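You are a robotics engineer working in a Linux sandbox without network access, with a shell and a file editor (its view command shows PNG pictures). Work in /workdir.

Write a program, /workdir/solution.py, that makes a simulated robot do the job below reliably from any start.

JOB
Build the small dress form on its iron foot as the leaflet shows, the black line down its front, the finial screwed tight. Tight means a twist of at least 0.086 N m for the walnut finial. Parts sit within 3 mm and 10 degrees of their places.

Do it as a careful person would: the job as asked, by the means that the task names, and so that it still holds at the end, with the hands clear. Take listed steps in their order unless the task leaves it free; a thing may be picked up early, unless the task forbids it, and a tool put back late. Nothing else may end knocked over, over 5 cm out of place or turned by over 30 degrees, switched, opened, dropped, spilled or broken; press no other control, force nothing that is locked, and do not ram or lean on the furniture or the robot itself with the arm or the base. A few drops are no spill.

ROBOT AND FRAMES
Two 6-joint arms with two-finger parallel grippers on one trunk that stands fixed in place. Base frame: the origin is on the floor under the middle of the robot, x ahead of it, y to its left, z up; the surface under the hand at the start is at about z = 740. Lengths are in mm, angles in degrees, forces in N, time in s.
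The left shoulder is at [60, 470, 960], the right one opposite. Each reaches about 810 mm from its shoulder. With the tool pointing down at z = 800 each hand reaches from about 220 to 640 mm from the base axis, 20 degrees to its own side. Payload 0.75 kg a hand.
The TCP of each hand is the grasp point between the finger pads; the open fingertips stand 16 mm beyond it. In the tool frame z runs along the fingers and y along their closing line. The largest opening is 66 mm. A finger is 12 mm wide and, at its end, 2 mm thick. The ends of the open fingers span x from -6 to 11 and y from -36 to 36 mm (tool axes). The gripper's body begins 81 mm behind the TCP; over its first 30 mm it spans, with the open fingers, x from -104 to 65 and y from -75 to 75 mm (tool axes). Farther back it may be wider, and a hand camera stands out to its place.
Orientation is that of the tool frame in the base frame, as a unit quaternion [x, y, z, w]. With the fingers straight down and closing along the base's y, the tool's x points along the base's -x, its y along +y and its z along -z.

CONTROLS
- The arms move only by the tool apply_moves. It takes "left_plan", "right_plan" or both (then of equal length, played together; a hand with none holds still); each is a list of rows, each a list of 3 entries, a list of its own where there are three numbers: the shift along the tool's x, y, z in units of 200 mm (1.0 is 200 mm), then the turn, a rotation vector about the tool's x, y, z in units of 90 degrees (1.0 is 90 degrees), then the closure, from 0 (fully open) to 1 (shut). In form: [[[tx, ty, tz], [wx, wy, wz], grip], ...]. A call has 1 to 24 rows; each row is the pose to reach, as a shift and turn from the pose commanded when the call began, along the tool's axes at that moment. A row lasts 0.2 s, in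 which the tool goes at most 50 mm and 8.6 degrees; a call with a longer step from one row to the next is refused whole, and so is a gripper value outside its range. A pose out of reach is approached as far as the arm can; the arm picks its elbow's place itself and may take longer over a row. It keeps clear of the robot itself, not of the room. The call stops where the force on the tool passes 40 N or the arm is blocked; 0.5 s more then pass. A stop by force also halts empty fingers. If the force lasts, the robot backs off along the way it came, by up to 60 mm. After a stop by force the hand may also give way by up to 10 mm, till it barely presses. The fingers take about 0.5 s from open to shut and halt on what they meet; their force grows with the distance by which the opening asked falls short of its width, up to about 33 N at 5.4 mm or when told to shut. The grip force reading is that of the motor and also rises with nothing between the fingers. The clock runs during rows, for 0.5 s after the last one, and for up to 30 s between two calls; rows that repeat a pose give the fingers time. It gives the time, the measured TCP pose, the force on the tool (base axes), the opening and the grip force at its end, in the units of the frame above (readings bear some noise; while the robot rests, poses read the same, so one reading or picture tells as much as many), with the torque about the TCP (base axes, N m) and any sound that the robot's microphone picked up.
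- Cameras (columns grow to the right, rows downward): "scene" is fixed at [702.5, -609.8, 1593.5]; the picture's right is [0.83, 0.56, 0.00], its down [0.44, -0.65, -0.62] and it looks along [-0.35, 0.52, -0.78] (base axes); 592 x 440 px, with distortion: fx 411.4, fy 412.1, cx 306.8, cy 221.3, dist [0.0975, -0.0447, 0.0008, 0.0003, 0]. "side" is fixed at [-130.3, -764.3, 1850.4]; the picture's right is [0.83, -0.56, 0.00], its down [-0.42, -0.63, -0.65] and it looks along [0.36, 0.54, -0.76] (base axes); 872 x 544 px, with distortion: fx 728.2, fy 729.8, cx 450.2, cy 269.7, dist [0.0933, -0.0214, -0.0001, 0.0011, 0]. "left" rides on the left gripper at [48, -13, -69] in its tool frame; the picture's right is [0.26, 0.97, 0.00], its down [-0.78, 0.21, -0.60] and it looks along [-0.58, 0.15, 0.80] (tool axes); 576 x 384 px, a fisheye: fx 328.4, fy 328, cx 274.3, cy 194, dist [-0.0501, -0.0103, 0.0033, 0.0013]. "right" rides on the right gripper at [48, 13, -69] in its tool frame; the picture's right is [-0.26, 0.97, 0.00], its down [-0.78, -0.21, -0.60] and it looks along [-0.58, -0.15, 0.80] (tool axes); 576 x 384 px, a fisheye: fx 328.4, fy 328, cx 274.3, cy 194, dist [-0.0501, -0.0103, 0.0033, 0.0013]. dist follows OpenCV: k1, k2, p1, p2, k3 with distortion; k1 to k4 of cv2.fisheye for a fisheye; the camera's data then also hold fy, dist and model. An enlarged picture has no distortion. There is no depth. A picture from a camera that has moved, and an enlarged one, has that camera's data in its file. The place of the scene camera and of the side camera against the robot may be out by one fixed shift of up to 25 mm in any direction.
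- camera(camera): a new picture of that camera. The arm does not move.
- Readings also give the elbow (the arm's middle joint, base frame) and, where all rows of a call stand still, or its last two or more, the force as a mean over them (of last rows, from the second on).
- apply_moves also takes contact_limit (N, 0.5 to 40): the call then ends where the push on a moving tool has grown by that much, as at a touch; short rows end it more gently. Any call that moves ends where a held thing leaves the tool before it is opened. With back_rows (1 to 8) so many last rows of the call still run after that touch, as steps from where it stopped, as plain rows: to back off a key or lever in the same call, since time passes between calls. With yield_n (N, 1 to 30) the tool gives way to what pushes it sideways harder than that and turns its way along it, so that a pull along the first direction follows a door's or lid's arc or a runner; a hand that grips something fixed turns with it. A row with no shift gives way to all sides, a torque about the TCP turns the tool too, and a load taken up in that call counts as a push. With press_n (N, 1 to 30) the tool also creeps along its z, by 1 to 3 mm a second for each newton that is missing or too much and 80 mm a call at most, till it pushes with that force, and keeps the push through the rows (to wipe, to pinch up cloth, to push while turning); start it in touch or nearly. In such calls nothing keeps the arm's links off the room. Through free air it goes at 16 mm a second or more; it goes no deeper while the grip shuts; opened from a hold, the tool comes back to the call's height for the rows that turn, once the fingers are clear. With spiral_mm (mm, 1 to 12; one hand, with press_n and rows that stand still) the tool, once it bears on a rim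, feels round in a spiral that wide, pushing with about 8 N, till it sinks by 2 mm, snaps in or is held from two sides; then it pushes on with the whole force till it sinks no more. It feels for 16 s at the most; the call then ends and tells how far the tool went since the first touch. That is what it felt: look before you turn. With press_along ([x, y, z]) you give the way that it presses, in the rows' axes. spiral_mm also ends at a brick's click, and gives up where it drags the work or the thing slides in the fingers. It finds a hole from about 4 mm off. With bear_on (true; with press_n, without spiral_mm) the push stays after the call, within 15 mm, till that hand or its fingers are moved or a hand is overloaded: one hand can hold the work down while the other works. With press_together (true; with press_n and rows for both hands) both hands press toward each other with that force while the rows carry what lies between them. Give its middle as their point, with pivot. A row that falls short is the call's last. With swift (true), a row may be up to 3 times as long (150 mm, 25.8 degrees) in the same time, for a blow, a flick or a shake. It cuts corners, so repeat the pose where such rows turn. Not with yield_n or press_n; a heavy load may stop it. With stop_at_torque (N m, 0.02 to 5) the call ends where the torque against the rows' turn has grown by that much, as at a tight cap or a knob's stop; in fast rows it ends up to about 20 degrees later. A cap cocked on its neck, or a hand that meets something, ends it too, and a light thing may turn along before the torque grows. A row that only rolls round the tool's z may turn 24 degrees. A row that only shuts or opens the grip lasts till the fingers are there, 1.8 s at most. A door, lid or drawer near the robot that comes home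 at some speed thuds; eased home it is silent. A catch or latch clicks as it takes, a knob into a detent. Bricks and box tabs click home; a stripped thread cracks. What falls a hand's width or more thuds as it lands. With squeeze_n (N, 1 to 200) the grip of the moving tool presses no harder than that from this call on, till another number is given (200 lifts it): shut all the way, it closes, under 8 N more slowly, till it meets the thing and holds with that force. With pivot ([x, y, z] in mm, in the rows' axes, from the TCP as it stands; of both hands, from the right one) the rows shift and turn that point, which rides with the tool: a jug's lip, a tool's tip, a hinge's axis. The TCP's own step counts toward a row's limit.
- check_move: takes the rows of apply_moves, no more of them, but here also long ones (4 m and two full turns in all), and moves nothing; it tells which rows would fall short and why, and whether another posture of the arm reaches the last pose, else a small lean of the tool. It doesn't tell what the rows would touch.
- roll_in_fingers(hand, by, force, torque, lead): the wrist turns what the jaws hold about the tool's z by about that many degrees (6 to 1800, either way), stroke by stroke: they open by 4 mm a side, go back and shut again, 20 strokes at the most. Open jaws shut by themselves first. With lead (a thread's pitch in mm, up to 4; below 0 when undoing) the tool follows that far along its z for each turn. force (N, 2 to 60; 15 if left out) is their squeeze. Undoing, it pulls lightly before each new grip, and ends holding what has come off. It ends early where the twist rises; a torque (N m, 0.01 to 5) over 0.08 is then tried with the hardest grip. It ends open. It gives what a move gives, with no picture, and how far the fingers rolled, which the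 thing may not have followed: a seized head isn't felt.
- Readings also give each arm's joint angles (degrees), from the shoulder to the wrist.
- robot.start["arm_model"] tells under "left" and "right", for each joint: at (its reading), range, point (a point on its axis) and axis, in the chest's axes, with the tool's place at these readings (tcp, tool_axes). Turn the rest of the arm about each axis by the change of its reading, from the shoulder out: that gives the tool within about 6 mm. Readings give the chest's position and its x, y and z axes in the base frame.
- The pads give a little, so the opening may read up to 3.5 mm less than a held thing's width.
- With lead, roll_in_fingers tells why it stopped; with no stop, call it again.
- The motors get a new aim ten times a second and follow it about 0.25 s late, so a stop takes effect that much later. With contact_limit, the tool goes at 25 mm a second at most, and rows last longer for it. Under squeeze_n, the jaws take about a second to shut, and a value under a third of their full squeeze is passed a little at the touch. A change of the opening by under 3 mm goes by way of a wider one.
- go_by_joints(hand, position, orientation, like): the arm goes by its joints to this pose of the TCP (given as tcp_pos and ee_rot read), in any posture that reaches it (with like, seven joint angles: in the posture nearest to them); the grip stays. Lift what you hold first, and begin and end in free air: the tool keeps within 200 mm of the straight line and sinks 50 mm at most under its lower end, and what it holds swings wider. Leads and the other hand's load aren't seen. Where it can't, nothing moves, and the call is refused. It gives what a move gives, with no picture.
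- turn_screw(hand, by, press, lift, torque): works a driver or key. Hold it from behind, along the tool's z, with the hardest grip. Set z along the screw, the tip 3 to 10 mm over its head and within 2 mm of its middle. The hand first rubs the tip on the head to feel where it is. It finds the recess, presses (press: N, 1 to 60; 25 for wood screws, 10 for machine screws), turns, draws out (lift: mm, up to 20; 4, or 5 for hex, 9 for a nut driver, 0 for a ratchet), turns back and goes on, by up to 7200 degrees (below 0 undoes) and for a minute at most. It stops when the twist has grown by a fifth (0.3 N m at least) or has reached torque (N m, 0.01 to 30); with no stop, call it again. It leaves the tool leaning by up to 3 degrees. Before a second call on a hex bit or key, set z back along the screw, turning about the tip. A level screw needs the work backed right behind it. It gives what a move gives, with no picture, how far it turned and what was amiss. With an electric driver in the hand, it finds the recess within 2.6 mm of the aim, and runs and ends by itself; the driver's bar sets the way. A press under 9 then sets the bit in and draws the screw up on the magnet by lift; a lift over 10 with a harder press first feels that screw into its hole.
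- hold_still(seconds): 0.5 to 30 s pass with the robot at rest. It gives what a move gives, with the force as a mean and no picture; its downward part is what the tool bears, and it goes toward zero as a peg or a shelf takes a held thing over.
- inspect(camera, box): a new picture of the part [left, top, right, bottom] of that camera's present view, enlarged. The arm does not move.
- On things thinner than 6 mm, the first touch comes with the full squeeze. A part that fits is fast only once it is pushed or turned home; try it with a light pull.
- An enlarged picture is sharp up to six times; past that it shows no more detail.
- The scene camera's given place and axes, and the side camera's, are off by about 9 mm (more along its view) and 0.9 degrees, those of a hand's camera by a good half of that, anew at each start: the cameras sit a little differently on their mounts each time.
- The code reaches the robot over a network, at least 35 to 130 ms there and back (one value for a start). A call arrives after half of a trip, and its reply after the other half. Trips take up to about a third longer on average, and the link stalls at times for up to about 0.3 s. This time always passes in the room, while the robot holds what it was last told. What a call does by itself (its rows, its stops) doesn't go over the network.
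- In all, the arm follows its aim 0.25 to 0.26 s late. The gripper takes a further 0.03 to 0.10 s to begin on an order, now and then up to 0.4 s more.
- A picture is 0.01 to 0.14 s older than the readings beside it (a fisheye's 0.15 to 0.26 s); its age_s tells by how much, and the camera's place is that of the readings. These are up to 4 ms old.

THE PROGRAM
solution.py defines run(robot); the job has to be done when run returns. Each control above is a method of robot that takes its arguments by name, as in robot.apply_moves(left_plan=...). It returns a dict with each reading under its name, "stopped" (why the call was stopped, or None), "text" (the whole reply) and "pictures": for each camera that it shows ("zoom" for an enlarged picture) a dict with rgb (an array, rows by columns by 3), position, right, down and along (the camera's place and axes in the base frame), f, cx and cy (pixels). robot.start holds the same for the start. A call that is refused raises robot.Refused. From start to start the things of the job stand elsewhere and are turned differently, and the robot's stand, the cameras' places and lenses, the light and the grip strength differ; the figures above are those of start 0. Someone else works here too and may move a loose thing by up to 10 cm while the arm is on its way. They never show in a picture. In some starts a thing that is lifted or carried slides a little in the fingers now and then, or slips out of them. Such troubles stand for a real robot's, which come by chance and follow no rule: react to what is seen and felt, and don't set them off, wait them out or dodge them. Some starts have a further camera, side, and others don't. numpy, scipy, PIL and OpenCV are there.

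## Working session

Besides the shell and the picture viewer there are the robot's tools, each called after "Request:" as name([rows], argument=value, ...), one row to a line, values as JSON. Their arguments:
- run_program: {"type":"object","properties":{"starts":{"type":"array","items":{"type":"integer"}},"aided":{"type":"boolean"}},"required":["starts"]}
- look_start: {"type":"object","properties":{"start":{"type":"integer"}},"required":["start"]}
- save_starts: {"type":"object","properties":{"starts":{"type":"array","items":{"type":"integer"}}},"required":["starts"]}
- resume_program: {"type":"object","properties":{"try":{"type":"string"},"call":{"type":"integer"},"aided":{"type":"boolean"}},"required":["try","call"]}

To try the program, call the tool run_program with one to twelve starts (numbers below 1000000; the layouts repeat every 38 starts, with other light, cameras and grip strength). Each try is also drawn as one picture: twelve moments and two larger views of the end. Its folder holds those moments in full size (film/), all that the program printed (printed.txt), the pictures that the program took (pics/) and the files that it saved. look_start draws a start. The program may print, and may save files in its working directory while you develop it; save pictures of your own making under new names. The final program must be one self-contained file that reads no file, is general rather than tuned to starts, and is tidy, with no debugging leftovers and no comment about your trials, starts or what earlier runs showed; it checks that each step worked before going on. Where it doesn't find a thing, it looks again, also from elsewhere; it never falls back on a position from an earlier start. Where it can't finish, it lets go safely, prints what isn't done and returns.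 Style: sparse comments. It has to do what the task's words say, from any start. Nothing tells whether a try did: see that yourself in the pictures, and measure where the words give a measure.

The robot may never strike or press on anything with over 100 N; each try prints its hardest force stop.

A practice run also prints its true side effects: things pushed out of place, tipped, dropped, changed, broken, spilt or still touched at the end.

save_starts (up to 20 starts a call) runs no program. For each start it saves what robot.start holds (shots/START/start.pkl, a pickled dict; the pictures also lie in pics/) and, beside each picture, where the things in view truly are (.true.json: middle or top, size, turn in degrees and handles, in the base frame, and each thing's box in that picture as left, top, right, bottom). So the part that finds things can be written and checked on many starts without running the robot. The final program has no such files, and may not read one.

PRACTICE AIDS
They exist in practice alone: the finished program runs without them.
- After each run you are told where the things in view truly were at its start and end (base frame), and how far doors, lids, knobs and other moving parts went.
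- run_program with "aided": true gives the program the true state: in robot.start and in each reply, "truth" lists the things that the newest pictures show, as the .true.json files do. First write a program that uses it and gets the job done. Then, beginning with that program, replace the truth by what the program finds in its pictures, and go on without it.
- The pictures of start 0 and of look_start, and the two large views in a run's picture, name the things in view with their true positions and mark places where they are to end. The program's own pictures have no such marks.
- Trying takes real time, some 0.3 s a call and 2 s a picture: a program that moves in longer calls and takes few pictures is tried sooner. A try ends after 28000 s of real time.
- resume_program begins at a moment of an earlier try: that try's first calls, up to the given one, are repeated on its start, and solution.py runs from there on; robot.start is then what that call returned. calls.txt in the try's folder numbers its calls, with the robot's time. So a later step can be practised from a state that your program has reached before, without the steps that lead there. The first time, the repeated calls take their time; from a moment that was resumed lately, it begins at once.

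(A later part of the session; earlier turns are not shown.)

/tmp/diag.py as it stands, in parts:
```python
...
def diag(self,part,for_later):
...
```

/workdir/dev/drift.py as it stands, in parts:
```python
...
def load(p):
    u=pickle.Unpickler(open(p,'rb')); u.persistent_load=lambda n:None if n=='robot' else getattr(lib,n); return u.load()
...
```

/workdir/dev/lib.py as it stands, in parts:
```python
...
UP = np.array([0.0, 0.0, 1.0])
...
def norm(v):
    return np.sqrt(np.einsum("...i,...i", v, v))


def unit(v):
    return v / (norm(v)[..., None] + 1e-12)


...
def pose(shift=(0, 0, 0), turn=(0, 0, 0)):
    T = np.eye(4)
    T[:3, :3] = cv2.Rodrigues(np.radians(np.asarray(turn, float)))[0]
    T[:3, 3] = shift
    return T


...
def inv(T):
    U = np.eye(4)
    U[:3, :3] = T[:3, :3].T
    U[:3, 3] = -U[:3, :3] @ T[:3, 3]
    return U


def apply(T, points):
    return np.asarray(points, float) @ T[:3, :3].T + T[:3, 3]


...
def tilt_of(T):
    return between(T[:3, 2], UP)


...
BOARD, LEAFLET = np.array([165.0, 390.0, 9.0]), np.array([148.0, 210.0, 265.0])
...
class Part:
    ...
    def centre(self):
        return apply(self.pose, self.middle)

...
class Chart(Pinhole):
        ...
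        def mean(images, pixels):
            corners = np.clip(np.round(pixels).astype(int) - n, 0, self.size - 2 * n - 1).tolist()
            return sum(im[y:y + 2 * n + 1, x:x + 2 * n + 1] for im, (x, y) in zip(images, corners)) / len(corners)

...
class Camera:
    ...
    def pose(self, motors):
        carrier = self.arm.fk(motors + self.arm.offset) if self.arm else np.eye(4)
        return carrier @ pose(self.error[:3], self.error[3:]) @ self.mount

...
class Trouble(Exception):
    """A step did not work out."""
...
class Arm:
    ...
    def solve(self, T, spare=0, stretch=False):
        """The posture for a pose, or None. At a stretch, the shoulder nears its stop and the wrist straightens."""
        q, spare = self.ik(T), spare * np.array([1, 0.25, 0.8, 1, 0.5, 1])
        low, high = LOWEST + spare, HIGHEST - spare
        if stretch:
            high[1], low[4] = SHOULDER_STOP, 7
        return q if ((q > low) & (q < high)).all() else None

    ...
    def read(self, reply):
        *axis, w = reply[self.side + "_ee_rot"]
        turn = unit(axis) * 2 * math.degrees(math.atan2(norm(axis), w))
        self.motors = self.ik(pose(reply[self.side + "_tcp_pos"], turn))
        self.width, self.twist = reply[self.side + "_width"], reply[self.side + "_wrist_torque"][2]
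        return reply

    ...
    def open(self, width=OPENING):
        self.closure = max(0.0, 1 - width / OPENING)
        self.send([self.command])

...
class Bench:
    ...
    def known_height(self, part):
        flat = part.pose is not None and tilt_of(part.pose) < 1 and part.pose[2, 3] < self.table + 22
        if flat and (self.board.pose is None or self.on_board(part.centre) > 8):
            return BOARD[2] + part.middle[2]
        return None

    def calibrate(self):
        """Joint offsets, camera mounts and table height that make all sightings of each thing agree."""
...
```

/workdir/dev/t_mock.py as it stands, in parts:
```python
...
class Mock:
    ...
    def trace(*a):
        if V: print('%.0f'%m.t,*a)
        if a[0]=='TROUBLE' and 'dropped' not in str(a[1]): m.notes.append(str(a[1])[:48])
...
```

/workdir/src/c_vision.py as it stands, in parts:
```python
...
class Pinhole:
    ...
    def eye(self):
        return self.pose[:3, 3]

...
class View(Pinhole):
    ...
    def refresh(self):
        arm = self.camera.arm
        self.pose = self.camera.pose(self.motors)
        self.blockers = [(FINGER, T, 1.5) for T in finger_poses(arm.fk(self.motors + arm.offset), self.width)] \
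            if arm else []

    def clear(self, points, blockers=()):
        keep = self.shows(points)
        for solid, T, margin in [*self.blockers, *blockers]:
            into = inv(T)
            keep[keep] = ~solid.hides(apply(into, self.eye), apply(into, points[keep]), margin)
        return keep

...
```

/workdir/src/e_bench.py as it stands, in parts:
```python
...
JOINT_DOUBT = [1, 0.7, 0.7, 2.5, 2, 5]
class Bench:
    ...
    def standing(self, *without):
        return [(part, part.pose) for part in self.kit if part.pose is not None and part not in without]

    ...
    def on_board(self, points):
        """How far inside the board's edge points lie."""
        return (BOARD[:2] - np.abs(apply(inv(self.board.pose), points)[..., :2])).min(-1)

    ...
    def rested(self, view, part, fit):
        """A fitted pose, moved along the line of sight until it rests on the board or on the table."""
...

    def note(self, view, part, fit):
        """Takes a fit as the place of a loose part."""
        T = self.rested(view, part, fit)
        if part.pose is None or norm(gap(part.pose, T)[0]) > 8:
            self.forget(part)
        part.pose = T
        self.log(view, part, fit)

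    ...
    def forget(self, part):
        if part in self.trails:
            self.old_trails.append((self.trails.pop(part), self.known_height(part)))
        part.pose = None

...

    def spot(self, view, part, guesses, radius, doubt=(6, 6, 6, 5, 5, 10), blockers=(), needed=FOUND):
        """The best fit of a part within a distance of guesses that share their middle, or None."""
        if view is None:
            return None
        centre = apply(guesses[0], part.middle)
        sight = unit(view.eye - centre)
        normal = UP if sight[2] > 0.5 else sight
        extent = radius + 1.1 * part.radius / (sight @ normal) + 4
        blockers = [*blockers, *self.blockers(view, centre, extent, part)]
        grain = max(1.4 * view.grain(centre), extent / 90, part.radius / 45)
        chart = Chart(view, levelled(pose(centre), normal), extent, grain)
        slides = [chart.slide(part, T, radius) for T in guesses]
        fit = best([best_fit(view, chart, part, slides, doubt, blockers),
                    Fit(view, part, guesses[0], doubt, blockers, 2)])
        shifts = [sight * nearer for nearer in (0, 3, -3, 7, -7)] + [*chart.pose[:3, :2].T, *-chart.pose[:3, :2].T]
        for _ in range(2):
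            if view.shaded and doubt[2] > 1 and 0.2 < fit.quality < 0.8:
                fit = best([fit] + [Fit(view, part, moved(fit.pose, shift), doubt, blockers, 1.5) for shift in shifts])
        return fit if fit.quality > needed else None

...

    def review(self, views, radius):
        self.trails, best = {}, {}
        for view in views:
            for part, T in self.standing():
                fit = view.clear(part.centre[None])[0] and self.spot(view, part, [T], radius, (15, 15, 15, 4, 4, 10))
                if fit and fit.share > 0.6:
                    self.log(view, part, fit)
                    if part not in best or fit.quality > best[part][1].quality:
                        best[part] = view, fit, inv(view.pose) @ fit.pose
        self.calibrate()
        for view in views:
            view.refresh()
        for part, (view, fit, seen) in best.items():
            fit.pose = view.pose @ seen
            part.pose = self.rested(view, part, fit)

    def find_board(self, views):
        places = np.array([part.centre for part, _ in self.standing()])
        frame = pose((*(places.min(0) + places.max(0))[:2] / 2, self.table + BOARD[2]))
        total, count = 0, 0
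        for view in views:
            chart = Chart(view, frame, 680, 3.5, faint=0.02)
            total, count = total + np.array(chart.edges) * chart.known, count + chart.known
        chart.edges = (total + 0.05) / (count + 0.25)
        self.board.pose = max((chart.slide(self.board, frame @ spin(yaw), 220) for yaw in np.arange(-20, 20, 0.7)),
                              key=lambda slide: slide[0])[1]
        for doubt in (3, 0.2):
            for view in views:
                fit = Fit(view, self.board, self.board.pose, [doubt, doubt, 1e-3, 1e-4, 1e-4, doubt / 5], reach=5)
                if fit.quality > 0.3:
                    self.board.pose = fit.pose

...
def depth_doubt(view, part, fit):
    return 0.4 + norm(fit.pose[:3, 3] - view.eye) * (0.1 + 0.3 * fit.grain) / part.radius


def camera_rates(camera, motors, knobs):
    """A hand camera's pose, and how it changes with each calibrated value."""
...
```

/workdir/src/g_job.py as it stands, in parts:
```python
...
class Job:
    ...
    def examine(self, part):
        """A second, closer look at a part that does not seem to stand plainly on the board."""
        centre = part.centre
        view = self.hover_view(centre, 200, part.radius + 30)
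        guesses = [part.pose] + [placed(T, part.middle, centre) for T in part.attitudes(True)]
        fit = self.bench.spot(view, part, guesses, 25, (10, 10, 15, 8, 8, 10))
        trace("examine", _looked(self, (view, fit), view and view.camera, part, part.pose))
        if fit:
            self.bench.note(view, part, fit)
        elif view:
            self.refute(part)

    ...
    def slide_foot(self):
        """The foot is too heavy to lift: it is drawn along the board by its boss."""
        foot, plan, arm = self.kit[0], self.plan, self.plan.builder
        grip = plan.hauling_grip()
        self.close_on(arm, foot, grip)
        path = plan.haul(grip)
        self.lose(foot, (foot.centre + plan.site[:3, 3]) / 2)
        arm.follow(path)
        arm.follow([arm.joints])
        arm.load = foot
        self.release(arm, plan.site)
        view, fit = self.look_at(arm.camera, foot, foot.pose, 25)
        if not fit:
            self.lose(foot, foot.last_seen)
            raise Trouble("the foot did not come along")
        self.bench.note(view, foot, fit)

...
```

```bash
cd /workdir && ls /tmp/cal_*.pkl; cat dev/t_cal4.py; cat dev/t_cal3.py
```

```text
/tmp/cal_025_start82.pkl
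/tmp/cal_025_start83.pkl
/tmp/cal_025_start84.pkl
/tmp/cal_025_start89.pkl
/tmp/cal_025_start90.pkl
/tmp/cal_025_start91.pkl
/tmp/cal_025_start92.pkl
/tmp/cal_025_start93.pkl
/tmp/cal_025_start94.pkl
/tmp/cal_025_start95.pkl
/tmp/cal_032_start20.pkl
/tmp/cal_032_start65.pkl
/tmp/cal_034_start30.pkl
/tmp/cal_034_start31.pkl
/tmp/cal_034_start32.pkl
/tmp/cal_034_start33.pkl
/tmp/cal_034_start34.pkl
/tmp/cal_034_start35.pkl
/tmp/cal_034_start36.pkl
/tmp/cal_034_start37.pkl
import sys; sys.path.insert(0,'/workdir/dev')
from t_survey import *
lib.trace=lambda *a:0
for run in sys.argv[1:]:
    st,j,V=views_of(os.path.basename(run)); b=j.bench
    for a in j.arms: b.find_fingertips(a.camera,[v for v in V if v.camera is a.camera])
    b.gather(V,[p for p in b.kit if p.radius>33],15)
    def stop(): raise StopIteration
    b.calibrate=stop
    try: b.review(V,55)
    except StopIteration: pass
    del b.calibrate
    for a in j.arms: a.robot=a.camera.robot=a.camera.lens=None
    pickle.dump((b,[v.motors for v in V]),open('/tmp/cal_%s.pkl'%os.path.basename(run),'wb'))
import sys; sys.path.insert(0,'/workdir/dev')
from t_survey import *
lib.trace=lambda *a:0
for run in sys.argv[1:]:
    st,j,V=views_of(run); b=j.bench
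    ages=[json.load(open(f))['age_s'] for f in sorted(glob.glob(f'/workdir/runs/{run}/pics/0*_zoom.json'))[1:9]]
    for a in j.arms: b.find_fingertips(a.camera,[v for v in V if v.camera is a.camera])
    b.gather(V,[p for p in b.kit if p.radius>33],15); b.review(V,55)
    full=dict(b.trails); H={p:b.known_height(p) for p in full}; b.known_height=H.get
    for k in (3,7):
        b.trails={p:t for p,tt in full.items() if (t:=[x for x in tt if x[1] is not V[k].motors])}
        for a in j.arms: a.offset[:]=0; a.camera.error[:]=0
        b.table=740.; b.calibrate()
        r=[apply(c.pose(m),s)-np.mean([apply(c2.pose(m2),s2) for c2,m2,s2,_ in b.trails[p]],0) for p,t in full.items() for c,m,s,d in t if m is V[k].motors and p in b.trails]
        print(run,k,'elbow move %.0f age %.2f'%(V[k].motors[2]-V[k-1].motors[2],ages[k]),np.median(r,0),flush=True)
```

```bash
cd /workdir && cat > dev/t_cal5.py <<'EOF'
import sys; sys.path.insert(0,'/workdir/dev')
from t_survey import *
import time
lib.trace=lambda *a:0
np.set_printoptions(precision=1,suppress=True,linewidth=200)
def resid(b,trails):
    out=[]
    for p,t in trails.items():
        P=np.array([apply(c.pose(m),s) for c,m,s,d in t])
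        if len(P)>1: out+=list(np.linalg.norm((P-np.median(P,0))[:,:2],axis=1))
    return np.array(out)
for f in sorted(glob.glob('/tmp/cal_*.pkl')):
    b,M=pickle.load(open(f,'rb'))
    H={p:b.known_height(p) for p in b.trails}; b.known_height=H.get
    t=time.time(); b.calibrate(); r=resid(b,b.trails)
    print(f[9:-4],'t%.1f'%(time.time()-t),'table %.1f'%b.table,'n',len(r),'mean %.2f p75 %.2f p90 %.2f'%(np.minimum(r,5).mean(),*np.percentile(r,[75,90])),[a.offset for a in b.arms][1],flush=True)
    if '36' in f:
        full=dict(b.trails)
        for k in range(len(M)):
            b.trails={p:t for p,tt in full.items() if (t:=[x for x in tt if x[1] is not M[k]])}
            for a in b.arms: a.offset[:]=0; a.camera.error[:]=0
            b.table=740.; b.calibrate(); r=resid(b,b.trails)
            print('   without',k,'table %.1f'%b.table,'n',len(r),'mean %.2f p75 %.2f p90 %.2f'%(np.minimum(r,5).mean(),*np.percentile(r,[75,90])))
EOF
python3 dev/t_cal5.py
```

```text
025_start82 t0.0 table 740.7 n 32 mean 0.82 p75 0.88 p90 1.35 [ 0.5 -0.1  0.1 -1.5  1.1  2.4]
025_start83 t0.0 table 741.4 n 31 mean 0.74 p75 0.92 p90 1.34 [ 0.4 -0.4  0.3 -1.1  0.2 -0.6]
025_start84 t0.0 table 742.5 n 29 mean 0.78 p75 0.82 p90 1.89 [ 0.2 -0.3 -0.3 -2.1  3.2 -0. ]
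025_start89 t0.0 table 740.2 n 31 mean 1.04 p75 1.21 p90 2.55 [ 0.8  0.1 -0.2 -1.2 -0.3  0.6]
025_start90 t0.0 table 741.0 n 29 mean 1.03 p75 1.27 p90 2.11 [ 0.2 -0.2 -0.3  1.2 -1.4  4.8]
025_start91 t0.0 table 740.8 n 32 mean 1.26 p75 1.44 p90 2.29 [ 0.4  0.1 -0.5  0.2 -1.6  0.5]
025_start92 t0.0 table 739.6 n 26 mean 0.56 p75 0.88 p90 1.00 [ 0.6 -0.1  0.5 -3.8 -0.6 -1.3]
025_start93 t0.0 table 741.0 n 28 mean 0.49 p75 0.60 p90 1.10 [ 0.8 -0.2  0.4 -2.4  0.1 -0.9]
025_start94 t0.0 table 741.9 n 44 mean 1.08 p75 1.72 p90 2.49 [-0.9 -0.3 -0.   0.5  1.9  0.2]
025_start95 t0.0 table 740.7 n 23 mean 0.62 p75 0.60 p90 1.26 [ 0.6  0.2 -0.6 -0.5  1.1 -0.4]
032_start20 t0.0 table 741.5 n 36 mean 0.95 p75 1.25 p90 1.63 [-0.9  0.1 -0.5  2.   0.9  0.7]
032_start65 t0.0 table 739.6 n 34 mean 0.62 p75 0.95 p90 1.20 [ 0.6 -0.3  0.6 -0.7 -2.6  2.4]
034_start30 t0.0 table 741.0 n 29 mean 1.12 p75 1.78 p90 2.14 [-1.2  0.5 -1.   4.4  2.2 -0.2]
034_start31 t0.0 table 741.2 n 27 mean 0.94 p75 1.02 p90 2.97 [-0.2 -0.1  0.1 -1.6  1.7  0.1]
034_start32 t0.0 table 740.5 n 36 mean 0.94 p75 1.37 p90 1.64 [-0.4 -0.4  0.2  2.3 -1.8 -0.2]
034_start33 t0.0 table 740.1 n 33 mean 1.03 p75 1.48 p90 2.05 [-0.2 -0.1  0.1  0.2 -0.1  0.2]
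034_start34 t0.0 table 741.9 n 26 mean 0.68 p75 0.89 p90 1.59 [-0.6 -0.   0.1  1.7  2.1 -4.5]
034_start35 t0.0 table 739.9 n 33 mean 0.64 p75 0.87 p90 1.32 [ 0.3  0.4 -0.6 -0.8  2.3 -1. ]
034_start36 t0.0 table 733.1 n 31 mean 2.30 p75 3.71 p90 5.99 [-0.2  3.5 -5.8 -3.1  4.9 -1.1]
   without 0 table 724.3 n 28 mean 2.25 p75 3.52 p90 5.27
   without 1 table 727.4 n 28 mean 2.41 p75 3.90 p90 5.37
   without 2 table 730.4 n 26 mean 2.00 p75 2.89 p90 7.82
   without 3 table 728.5 n 27 mean 2.39 p75 3.84 p90 5.63
   without 4 table 738.5 n 27 mean 1.48 p75 2.16 p90 3.30
   without 5 table 739.5 n 27 mean 1.42 p75 2.14 p90 2.62
   without 6 table 738.9 n 25 mean 1.34 p75 2.16 p90 2.39
   without 7 table 740.6 n 27 mean 0.76 p75 1.14 p90 1.59
034_start37 t0.0 table 739.5 n 31 mean 1.17 p75 1.43 p90 2.95 [ 1.3  0.5 -0.5 -3.   1.4 -1.5]
```

```bash
cd /workdir && grep -n "trails\|\.log(\|calibrate\|forget(\|known_height\|\.review(" src/*.py dev/hooks.py dev/t_mock.py dev/t_survey.py; sed -n 1,80p src/c_vision.py; cat dev/t_survey.py
```

```text
src/c_vision.py:85:        self.tone = cv2.GaussianBlur(np.log(picture["rgb"].astype(np.float32) + 40), (0, 0), 0.9)
src/c_vision.py:130:    return np.exp(-(off_hue / 6) ** 2 - ((s - s.clip(s0, s1)) / 0.12) ** 2 - (np.log(v / v.clip(v0, v1)) / 0.3) ** 2)
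src/e_bench.py:10:    """The known places of things, and the sightings from which the arms and their cameras are calibrated."""
src/e_bench.py:16:        self.trails, self.old_trails = {}, []
src/e_bench.py:59:            self.forget(part)
src/e_bench.py:61:        self.log(view, part, fit)
src/e_bench.py:66:            self.trails.setdefault(part, []).append((view.camera, view.motors, seen, depth_doubt(view, part, fit)))
src/e_bench.py:68:    def forget(self, part):
src/e_bench.py:69:        if part in self.trails:
src/e_bench.py:70:            self.old_trails.append((self.trails.pop(part), self.known_height(part)))
src/e_bench.py:73:    def known_height(self, part):
src/e_bench.py:79:    def calibrate(self):
src/e_bench.py:83:        trails = self.old_trails + [(trail, self.known_height(part)) for part, trail in self.trails.items()]
src/e_bench.py:88:            for trail, height in trails:
src/e_bench.py:214:        """Finds the kit and the board in overlapping views from both hands, and calibrates on them."""
src/e_bench.py:218:        self.review(views, 55)
src/e_bench.py:222:        self.review(views, 8)
src/e_bench.py:225:        self.trails, best = {}, {}
src/e_bench.py:230:                    self.log(view, part, fit)
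src/e_bench.py:233:        self.calibrate()
src/e_bench.py:281:    """A hand camera's pose, and how it changes with each calibrated value."""
src/g_job.py:150:        self.bench.forget(part)


# ---------------------------------------------------------------- pictures

# Ranges of hue, saturation and value.
PAINTS = {"red": (-8, 12, .45, 1, 110, 255), "orange": (19, 34, .55, 1, 150, 255),
          "yellow": (44, 64, .45, 1, 140, 255), "green": (90, 125, .35, 1, 60, 255),
          "teal": (155, 185, .35, 1, 80, 255), "blue": (218, 248, .3, 1, 70, 255),
          "purple": (280, 330, .3, 1, 60, 255), "linen": (25, 65, .15, .52, 130, 255),
          "walnut": (12, 30, .3, .75, 35, 200), "brass": (30, 56, .4, 1, 60, 255),
          "iron": (-60, 42, 0, .3, 25, 130), "silver": (-180, 180, 0, .33, 70, 255),
          "white": (-180, 180, 0, .2, 170, 255)}


def contrast(change):
    """Size of a change of log colour, in which hue counts for more than brightness."""
    r, g, b = change[..., 0], change[..., 1], change[..., 2]
    return np.sqrt(np.maximum(2 * (r * r + g * g + b * b) - 5 / 9 * (r + g + b) ** 2, 0))


class Pinhole:
    def __init__(self, camera_pose, f, centre, size):
        self.pose, self.f, self.centre, self.size = camera_pose, f, np.array(centre), np.array(size)

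    @property
    def eye(self):
        return self.pose[:3, 3]

    def pixel(self, points):
        seen = (points - self.eye) @ self.pose[:3, :3]
        return seen[..., :2] / np.maximum(seen[..., 2:], 2) * self.f + self.centre

    def ray(self, pixel):
        xy = (np.asarray(pixel, float) - self.centre) / self.f
        return np.concatenate([xy, np.ones_like(xy[..., :1])], -1) @ self.pose[:3, :3].T

    def shows(self, points, margin=3):
        pixels = self.pixel(points)
        return ((pixels > margin) & (pixels < self.size - 1 - margin)).all(-1)

    def grain(self, point):
        """Millimetres per pixel at a point."""
        return max((point - self.eye) @ self.pose[:3, 2], 20) / self.f

    def outline(self, part, T, count):
        """About `count` points on the edges that a part at pose T shows, their pixels and their normals there."""
        eye = apply(inv(T), self.eye)
        edges = [solid.points[solid.edges_from(eye)] for solid in part.solids]
        owner = np.repeat(np.arange(len(edges)), [len(e) for e in edges])
        ends = np.concatenate(edges)
        seen = self.pixel(apply(T, ends))
        run = np.r_[0, np.cumsum(norm(seen[:, 1] - seen[:, 0]) + 1e-9)]
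        at = (np.arange(count) + 0.5) * run[-1] / count
        i = np.searchsorted(run, at) - 1
        ways = ends[i, 1] - ends[i, 0]
        points = ends[i, 0] + ways * ((at - run[i]) / (run[i + 1] - run[i]))[:, None]
        keep = unhidden(part, eye, points, owner[i])
        points, ways = apply(T, points[keep]), unit(ways[keep]) @ T[:3, :3].T
        pixels = self.pixel(points)
        return points, pixels, unit(self.pixel(points + 0.05 * ways) - pixels)[:, ::-1] * [1, -1]

    def patches(self, part, T):
        """For each paint of a part, points that ought to show it."""
        owner = np.repeat(np.arange(len(part.solids)), [len(solid.probes) for solid in part.solids])
        probes = np.concatenate([solid.probes for solid in part.solids])
        keep = unhidden(part, apply(inv(T), self.eye), probes, owner)
        return [(solid.paint, apply(T, probes[keep & (owner == k)])) for k, solid in enumerate(part.solids)
                if solid.paint and keep[owner == k].any()]


def unhidden(part, eye, points, owner):
    keep = np.ones(len(points), bool)
    for k, solid in enumerate(part.solids):
        if not solid.flat:
            test = keep & (owner != k)
            keep[test] = ~solid.hides(eye, points[test], -0.5)
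    return keep


class View(Pinhole):
import sys; sys.path.insert(0,'/workdir/dev')
from common import *
import glob,lib
class R: pass
def pic(f):
    d=json.load(open(f[:-3]+'json')); d['rgb']=cv2.imread(f)[...,::-1].copy(); return d
def views_of(run):
    st=int(run.split('start')[1]); r=R(); d=f'/workdir/runs/{run}'
    r.start=pickle.load(open(d+'/start.pkl' if os.path.exists(d+'/start.pkl') else f'/workdir/shots/{st}/start.pkl','rb'))
    j=Job(r); V=[]
    for f in sorted(glob.glob(d+'/pics/0*_zoom.png'))[:11]:
        s=pic(f)
        if any(norm(np.subtract(s['position'],c.lens['position']))<1 for c in j.fixed):
            if V: break
            continue
        a=j.arms[len(V)//4]; a.motors=a.ik(campose(s)@inv(a.camera.mount)); v=View(s,a.camera); v.rgb=s['rgb']; V.append(v)
    return st,j,V
def report(b,tr):
    o=[]
    for p in b.kit:
        if p.pose is None: o.append(p.name+':MISSING'); continue
        t=tr[p.name]; e=norm(apply(p.pose,(p.corners.min(0)+p.corners.max(0))/2)[:2]-t['centre'][:2]); y=wrap(yaw_of(p.pose)-t['yaw'])*p.keyed; k=tilt_of(p.pose)
        if e>9 or abs(y)>6 or abs(k-t['tilt'])>5: o.append('%s:%.0f,Y%.0f,T%.0f/%d'%(p.name,e,y,k,t['tilt']))
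    return ' '.join(o)
if __name__=='__main__':
  verbose='-v' in sys.argv; ims=[]; lib.trace=print
  if verbose:
    sc=Bench.scan
    def scan(s,view,*a,**k):
        h=sc(s,view,*a,**k); print('  v',V.index(view),' '.join('%s%s(%.2f z%.0f)'%(p.name[:4],'' if norm(f.pose[:2,3]-tr[p.name]['centre'][:2])<40 else '-FALSE',f.quality,f.pose[2,3]) for p,f in h)); return h
    Bench.scan=scan
  for run in [a for a in sys.argv[1:] if a!='-v']:
    st,j,V=views_of(os.path.basename(run)); b=j.bench; tr=truth(st); t0=time.time()
    import re
    m=re.search(r'leaflet \[(.*)\] (\S+)',''.join(open(f).read() for f in glob.glob('/workdir/runs/%s/log.txt'%os.path.basename(run))))
    b.find_leaflet=lambda c: m and setattr(b.leaflet,'pose',pose(list(map(float,m[1].split())),(0,0,float(m[2]))))
    b.digest(V,[])
    print(st,'t %.1f'%(time.time()-t0),'board',b.board.pose[:2,3]-tr['board']['centre'][:2],round(yaw_of(b.board.pose)-90-tr['board']['yaw'],1),'table %.1f'%b.table,report(b,tr))
    for a in j.arms: print('     ',a.offset,a.camera.error)
    ims=[overlay(v.rgb,v,[(p,T,p.name) for p,T in b.standing()]+[(b.board,b.board.pose)]) for v in V]
  mont(ims[:8],'/tmp/m.png',4,440,440)
```

```bash
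cd /workdir && cp -r src /tmp/src_before_cal && python3 - <<'EOF'
import re
p='src/e_bench.py'; s=open(p).read()
def sub(a,b):
    global s
    assert s.count(a)==1,a
    s=s.replace(a,b)
def cut(a,b,new):
    global s
    i=s.index(a); j=s.index(b,i)
    s=s[:i]+new+s[j:]
sub('"""The known places of things, and the sightings from which the arms and their cameras are calibrated."""','"""The known places of things, and the means to find them."""')
sub("        self.trails, self.old_trails = {}, []\n","")
cut("    def note(self, view, part, fit):","    def spot(self",'''    def known_height(self, part):
        flat = tilt_of(part.pose) < 1 and part.pose[2, 3] < self.table + 22
        if flat and (self.board.pose is None or self.on_board(part.centre) > 8):
            return BOARD[2] + part.middle[2]
        return None

    def calibrate(self, sightings):
        """Sets joint offsets, camera mounts and table height so that the sightings agree, and tells their misfit."""
        knobs = [(arm, values, i) for arm in self.arms for values in (arm.offset, arm.camera.error) for i in range(6)]
        prior = 1 / np.square(sum((JOINT_DOUBT + arm.camera.doubt for arm in self.arms), []) + [3.0])
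        trails = {}
        for view, part, fit in sightings:
            seen = apply(inv(view.pose) @ fit.pose, part.middle)
            trails.setdefault(part, []).append((view, seen, depth_doubt(view, part, fit)))
        for tolerance in (40, 15, 6, 3, 2.5):
            errors = np.array([values[i] for _, values, i in knobs] + [self.table - 740])
            H = np.diag(prior / (1 + prior * errors ** 2 / 4))
            g, misfits = -H @ errors, [0.0]
            cameras = {view: camera_rates(view.camera, view.motors, knobs) for view in {s[0] for s in sightings}}
            for part, trail in trails.items():
                terms = []
                for view, seen, depth in trail:
                    C, rates = cameras[view]
                    ray = C[:3, :3] @ unit(seen)
                    spread = np.eye(3) * (0.3 + 0.0015 * norm(seen)) ** 2 + np.outer(ray, ray) * depth ** 2
                    terms.append((apply(C, seen), (rates @ np.r_[seen, 1]).T, np.linalg.inv(spread)))
                if height := self.known_height(part):
                    rates = np.zeros((3, len(prior)))
                    rates[2, -1] = 1
                    terms.append((UP * (self.table + height), rates, np.diag([0, 0, 4.0])))
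                places, rates, weights = map(np.array, zip(*terms))
                W = weights
                for _ in range(4):
                    miss = places - np.linalg.solve(W.sum(0), np.einsum("nij,nj->i", W, places))
                    off = np.einsum("ni,nij,nj->n", miss, weights, miss)
                    used, W = W, weights / (1 + off / tolerance ** 2)[:, None, None]
                rates = rates - np.linalg.solve(used.sum(0), (used @ rates).sum(0))
                H += np.einsum("nia,nib->ab", rates, used @ rates)
                g -= np.einsum("ni,nia->a", miss, used @ rates)
                misfits += list(np.log1p(off))
            step = np.linalg.solve(H, g)
            for (_, values, i), change in zip(knobs, step):
                values[i] += change
            self.table += step[-1]
        for arm in self.arms:
            arm.aim = arm.joints
        return np.mean(misfits)

''')
cut("    def review(self, views, radius):","    def find_board",'''    def review(self, views, radius):
        """Calibrates on the known parts, and drops a view that is at odds with the others."""
        sightings = []
        for view, (part, T) in itertools.product(views, self.standing()):
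            fit = view.clear(part.centre[None])[0] and self.spot(view, part, [T], radius, (15, 15, 15, 4, 4, 10))
            if fit and fit.share > 0.6:
                sightings.append((view, part, fit))
        without = {view: [s for s in sightings if s[0] is not view] for view in (None, *views)}
        trace("misfits", np.array([self.calibrate(s) for s in without.values()]) * 100)
        odd = min(without, key=lambda view: self.calibrate(without[view]) * (1.8 if view else 1))
        self.calibrate(without[odd])
        for view, part, fit in sightings:
            fit.pose, part.pose = view.camera.pose(view.motors) @ inv(view.pose) @ fit.pose, None
        views[:] = [view for view in views if view is not odd]
        for view in views:
            view.refresh()
        for view, part, fit in sorted(without[odd], key=lambda s: s[2].quality):
            part.pose = self.rested(view, part, fit)

''')
open(p,'w').write(s)
p='src/g_job.py'; s=open(p).read()
s=s.replace("self.bench.note(view, part, fit)","part.pose = self.bench.rested(view, part, fit)").replace("self.bench.note(view, foot, fit)","foot.pose = self.bench.rested(view, foot, fit)")
sub("""        self.bench.forget(part)
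        part.last_seen = np.r_[near[:2], self.bench.table]
""","""        part.pose, part.last_seen = None, np.r_[near[:2], self.bench.table]
""")
open(p,'w').write(s)
EOF
grep -n "note(\|forget" src/*.py dev/hooks.py dev/t_mock.py; sed -n 80,125p src/c_vision.py; grep -n "class Camera" -A48 src/c_vision.py; cat dev/common.py | head -20; cat dev/build.py
```

```text
class View(Pinhole):
    """An enlarged picture. Blockers, each (solid, pose, margin), are what stands in its way."""

    def __init__(self, picture, camera, shaded=False):
        super().__init__(None, picture["f"], (picture["cx"], picture["cy"]), picture["rgb"].shape[1::-1])
        self.tone = cv2.GaussianBlur(np.log(picture["rgb"].astype(np.float32) + 40), (0, 0), 0.9)
        self.camera, self.shaded = camera, shaded
        self.motors, self.width = (camera.arm.motors, camera.arm.width) if camera.arm else (None, None)
        self.refresh()

    def refresh(self):
        arm = self.camera.arm
        self.pose = self.camera.pose(self.motors)
        self.blockers = [(FINGER, T, 1.5) for T in finger_poses(arm.fk(self.motors + arm.offset), self.width)] \
            if arm else []

    def clear(self, points, blockers=()):
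        keep = self.shows(points)
        for solid, T, margin in [*self.blockers, *blockers]:
            into = inv(T)
            keep[keep] = ~solid.hides(apply(into, self.eye), apply(into, points[keep]), margin)
        return keep

    def sample(self, pixels, image=None):
        return cv2.remap(self.tone if image is None else image, pixels.astype(np.float32), None, cv2.INTER_LINEAR,
                         borderMode=cv2.BORDER_REPLICATE)

    def find_edges(self, pixels, normals, reach):
        """For each pixel, the offset along its normal to the likeliest edge, and that edge's strength (0 to 1)."""
        steps = np.arange(-int(reach) - 2, int(reach) + 3, dtype=float)
        across = normals[:, None, ::-1] * [1, -1]
        lanes = [self.sample(pixels[:, None] + normals[:, None] * steps[:, None] + k * across) for k in (-2, 0, 2)]
        mean = sum(lanes) / 3
        slope = contrast(mean[:, 2:] - mean[:, :-2]) / 2
        skew = contrast(lanes[2] - lanes[0])[:, 2:-2] / 4
        before, here, after = slope[:, :-2], slope[:, 1:-1], slope[:, 2:]
        clean = np.maximum(here - 1.2 * skew - 0.004, 0)
        strength = clean / (clean + 0.025) * ((here >= before) & (here > after))
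        offset = steps[2:-2] + np.clip(0.5 * (after - before) / np.maximum(2 * here - before - after, 1e-6), -1, 1)
        best = (strength * np.exp(-(offset / reach) ** 2)).argmax(1)
        rows = np.arange(len(best))
        return offset[rows, best], strength[rows, best]


def likeness(tone, paint, shaded):
    """How well colours match a paint, from 0 to 1. Overexposed ones may be paler, those under the hand darker."""
226:class Camera:
227-    def __init__(self, robot, name, arm=None):
228-        self.robot, self.name, self.arm = robot, name, arm
229-        self.lens = lens = robot.start["pictures"][name]
230-        u, _, v = np.linalg.svd(np.c_[lens["right"], lens["down"], lens["along"]])
231-        self.mount = pose(lens["position"])
232-        self.mount[:3, :3] = u @ v
233-        if arm:
234-            self.mount = inv(arm.tool) @ self.mount
235-        self.error, self.doubt = np.zeros(6), [4.0] * 3 + [0.4] * 3
236-
237-    def pose(self, motors):
238-        carrier = self.arm.fk(motors + self.arm.offset) if self.arm else np.eye(4)
239-        return carrier @ pose(self.error[:3], self.error[3:]) @ self.mount
240-
241-    def take(self, centre, radius):
242-        """A view of a ball of space, or None where the camera does not see it."""
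243-        lens, size = self.lens, self.lens["rgb"].shape[1::-1]
244-        centre = apply(inv(self.pose(self.arm and self.arm.motors)), centre)
245-        rim = apply(levelled(pose(centre), unit(centre)), oval(0, radius, n=16))
246-        angle = np.minimum(np.arctan2(norm(rim[:, :2]), rim[:, 2]), 0.75)
247-        out = angle if self.arm else np.tan(angle)
248-        out = out * (1 + lens["dist"][0] * out ** 2 + lens["dist"][1] * out ** 4)
249-        pixels = (unit(rim[:, :2]) * out[:, None] * lens["f"] + [lens["cx"], lens["cy"]]).clip(0, size)
250-        if centre[2] <= 0 or np.ptp(pixels, axis=0).min() < 20:
251-            return None
252-        box = np.r_[pixels.min(0), pixels.max(0)].round().astype(int).tolist()
253-        return View(self.robot.inspect(camera=self.name, box=box)["pictures"]["zoom"], self, norm(centre) < 220)
import sys,pickle,json,os,time
sys.path.insert(0,'/workdir/dev')
import build; open('/tmp/lib%d'%os.getpid(),'w').write(build.source()); os.replace('/tmp/lib%d'%os.getpid(),'/workdir/dev/lib.py')
from lib import *
from mont import mont
np.set_printoptions(precision=2,suppress=True,linewidth=170)
def campose(s):
    T=np.eye(4); u,_,v=np.linalg.svd(np.c_[s['right'],s['down'],s['along']]); T[:3,:3]=u@v; T[:3,3]=s['position']; return T
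KEY={'foot':'iron foot','column':'column','plate':'plate','hem':'hem section','hip':'hip','belly':'belly','waist':'waist','rib':'rib','bust':'bust','shoulder':'shoulder','neck':'linen neck','ring':'ring','finial':'finial','board':'work board','leaflet':'leaflet'}
def truth(start):
    out={}
    for c in('scene','side','left','right'):
        f=f'/workdir/shots/{start%38}/pics/000_{c}.true.json'
        if os.path.exists(f):
            for t in json.load(open(f))['things']:
                for k,v in KEY.items():
                    if v in t['name']: out[k]=t
    return out
def overlay(rgb,view,items,blockers=()):
    im=np.ascontiguousarray(rgb).copy()
import glob,sys,re
def source(extra=(),strip=False):
    s=''.join(open(f).read() for f in sorted(glob.glob('/workdir/src/*.py')))
    if strip: s=re.sub(r'^ *(trace|watch|checkpoint)\(.*\n','',s,flags=re.M)
    return s+''.join(open(f).read() for f in extra)
if __name__=='__main__':
    open('/workdir/solution.py','w').write(source(sys.argv[1:],len(sys.argv)==1)); open('/workdir/dev/lib.py','w').write(source())
```

```bash
cd /workdir && python3 - <<'EOF'
p='src/e_bench.py'; s=open(p).read()
a="""        self.review(views, 55)
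"""
assert s.count(a)==1
s=s.replace(a,a+"""        if not self.standing():
            raise Trouble("no part of the kit is to be seen")
""")
open(p,'w').write(s)
EOF
nproc; R=$(ls /tmp/cal_*.pkl | sed 's/.*cal_//; s/.pkl//'); A=$(echo $R | cut -d' ' -f1-10); B=$(echo $R | cut -d' ' -f11-20)
(timeout 500 python3 dev/t_survey.py $A > /tmp/a.txt 2>&1 &) ; timeout 500 python3 dev/t_survey.py $B > /tmp/b.txt 2>&1; sleep 15; cat /tmp/a.txt /tmp/b.txt | grep -v "^tips\|^     " | cut -c1-200
```

```text
2
misfits [31.69 34.34 29.06 29.37 25.46 30.6  31.37 32.46 31.93]
misfits [31.79 33.43 27.04 21.33 31.87 27.66 32.57 28.05 28.78]
82 t 8.5 board [-2.77 -0.96] -0.3 table 740.6 
misfits [35.47 29.87 34.6  28.6  32.48 29.54 24.06 28.02 35.06]
misfits [38.59 39.38 36.94 27.19 33.5  22.4  19.94 29.34 35.88]
83 t 8.1 board [-0.57 -1.71] -0.1 table 739.6 
misfits [48.77 52.71 36.69 36.38 46.89 49.08 48.86 41.45 45.88]
misfits [35.74 33.29 29.   27.58 32.35 31.91 35.56 30.77 32.23]
84 t 12.9 board [-6.33 -1.56] -0.5 table 741.5 belly:12,Y-1,T14/14 rib:10,Y-0,T0/0 shoulder:9,Y-1,T0/0 neck:11,Y0,T0/0
misfits [39.6  24.98 33.04 31.55 35.97 39.42 39.08 36.41 39.28]
misfits [37.96 27.39 29.74 29.29 32.55 37.69 37.61 36.08 37.01]
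89 t 10.3 board [-1.17  1.3 ] 0.5 table 740.2 belly:MISSING
misfits [37.58 35.61 34.1  32.89 33.08 32.8  37.86 31.36 37.09]
misfits [36.21 34.15 31.61 31.59 30.61 36.57 35.97 31.22 30.66]
90 t 14.1 board [2.14 5.07] 0.0 table 741.0 hem:5,Y-5,T4/11 belly:MISSING
misfits [49.81 51.01 45.44 54.66 48.23 48.58 44.92 35.6  49.32]
misfits [44.48 44.77 43.79 41.26 42.9  39.42 39.52 38.06 40.73]
91 t 12.3 board [3.88 2.34] 0.4 table 741.2 shoulder:9,Y1,T13/12
misfits [24.83 15.71 23.99 26.31 23.95 24.03 23.17 26.42 23.38]
misfits [24.54 22.13 24.1  26.04 23.34 21.46 21.61 23.75 21.41]
92 t 11.2 board [ 3.97 -5.82] -0.7 table 739.3 column:9,Y-5,T0/0 hem:7,Y0,T6/0
misfits [16.67 16.3  17.04 15.64 16.78 17.18 15.04 10.39 11.04]
misfits [29.9  22.4  27.8  25.55 24.22 30.42 27.06 27.52 21.21]
93 t 10.3 board [-3.79 -0.79] 0.5 table 739.4 
misfits [28.88 26.43 25.53 24.21 27.47 20.96 18.7  26.45 27.9 ]
misfits [42.57 33.4  32.99 40.17 41.68 36.62 34.87 42.52 42.6 ]
94 t 8.0 board [-0.36 -3.14] -0.2 table 742.5 
misfits [11.71 11.75 11.38 10.2  11.54 10.22 10.56  7.18 11.48]
misfits [19.1  19.16 18.35 18.07 18.57 17.9  17.62 13.11 16.13]
95 t 13.2 board [-3.82 -0.51] 0.3 table 740.5 
misfits [37.89 32.03 36.76 37.62 33.33 33.32 34.17 37.04 37.04]
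misfits [32.34 30.39 31.56 29.57 29.06 25.46 25.41 27.14 28.9 ]
20 t 13.7 board [3.58 0.73] -0.2 table 741.5 
misfits [23.91 15.27 19.11 22.59 24.58 21.66 21.93 24.06 22.67]
misfits [32.32 23.68 28.7  30.74 32.84 31.17 28.37 32.28 30.84]
65 t 8.2 board [3.91 0.48] 0.4 table 740.3 ring:6,Y-0,T0/25
misfits [49.28 47.47 34.65 46.92 50.04 47.49 32.34 21.55 34.81]
misfits [33.05 29.16 28.87 29.16 29.95 31.81 29.94 25.81]
30 t 9.5 board [-1.01  0.45] -0.1 table 741.5 
misfits [32.85 31.85 28.1  33.66 35.24 35.37 36.19 22.72 33.68]
misfits [36.06 31.38 32.2  35.67 33.37 37.5  39.89 29.52 34.81]
31 t 12.4 board [-0.31 -5.39] -0.3 table 740.7 column:10,Y41,T54/63 belly:9,Y-1,T0/0 neck:MISSING
misfits [29.87 27.07 26.51 26.02 29.64 29.35 29.64 18.46 29.21]
misfits [32.42 30.21 28.56 35.23 30.93 31.03 30.8  22.77 27.49]
32 t 13.9 board [2.82 0.79] 0.6 table 740.4 
misfits [36.37 37.72 36.12 28.63 32.52 33.54 32.73 31.59 30.15]
misfits [40.44 41.31 36.9  33.81 37.75 38.62 35.86 35.05 33.34]
33 t 11.8 board [0.53 1.81] -0.0 table 739.7 belly:MISSING
misfits [20.15 16.65 17.29 13.92 19.8  22.51 18.09 18.29 19.58]
misfits [28.25 23.47 22.59 21.12 25.23 29.96 28.46 27.46 26.01]
34 t 22.4 board [-5.5   0.75] -0.3 table 741.7 column:MISSING plate:MISSING
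misfits [24.25 24.32 22.18 21.25 21.   18.64 17.42 15.65 14.67]
misfits [33.47 34.12 28.36 32.51 28.45 24.56 25.09 23.19 22.62]
35 t 10.1 board [-6.66 -2.82] -0.5 table 739.1 hem:10,Y-1,T0/0 shoulder:9,Y-1,T0/0
misfits [135.91 140.95 138.83 162.54 140.03  85.55 100.53  85.43  33.53]
misfits [44.15 32.29 36.09 34.08 34.72 37.26 33.12 31.36]
36 t 9.5 board [-1.5  -7.17] -0.9 table 741.0 hem:12,Y-2,T11/13 belly:12,Y-1,T0/0 neck:10,Y-0,T0/0 ring:10,Y0,T0/0
misfits [44.34 44.62 37.91 46.37 44.89 37.77 35.53 43.09 40.94]
misfits [40.05 40.09 36.19 40.09 37.8  36.95 38.09 35.64 34.67]
37 t 9.5 board [-5.33  2.31] 0.4 table 739.2 
```

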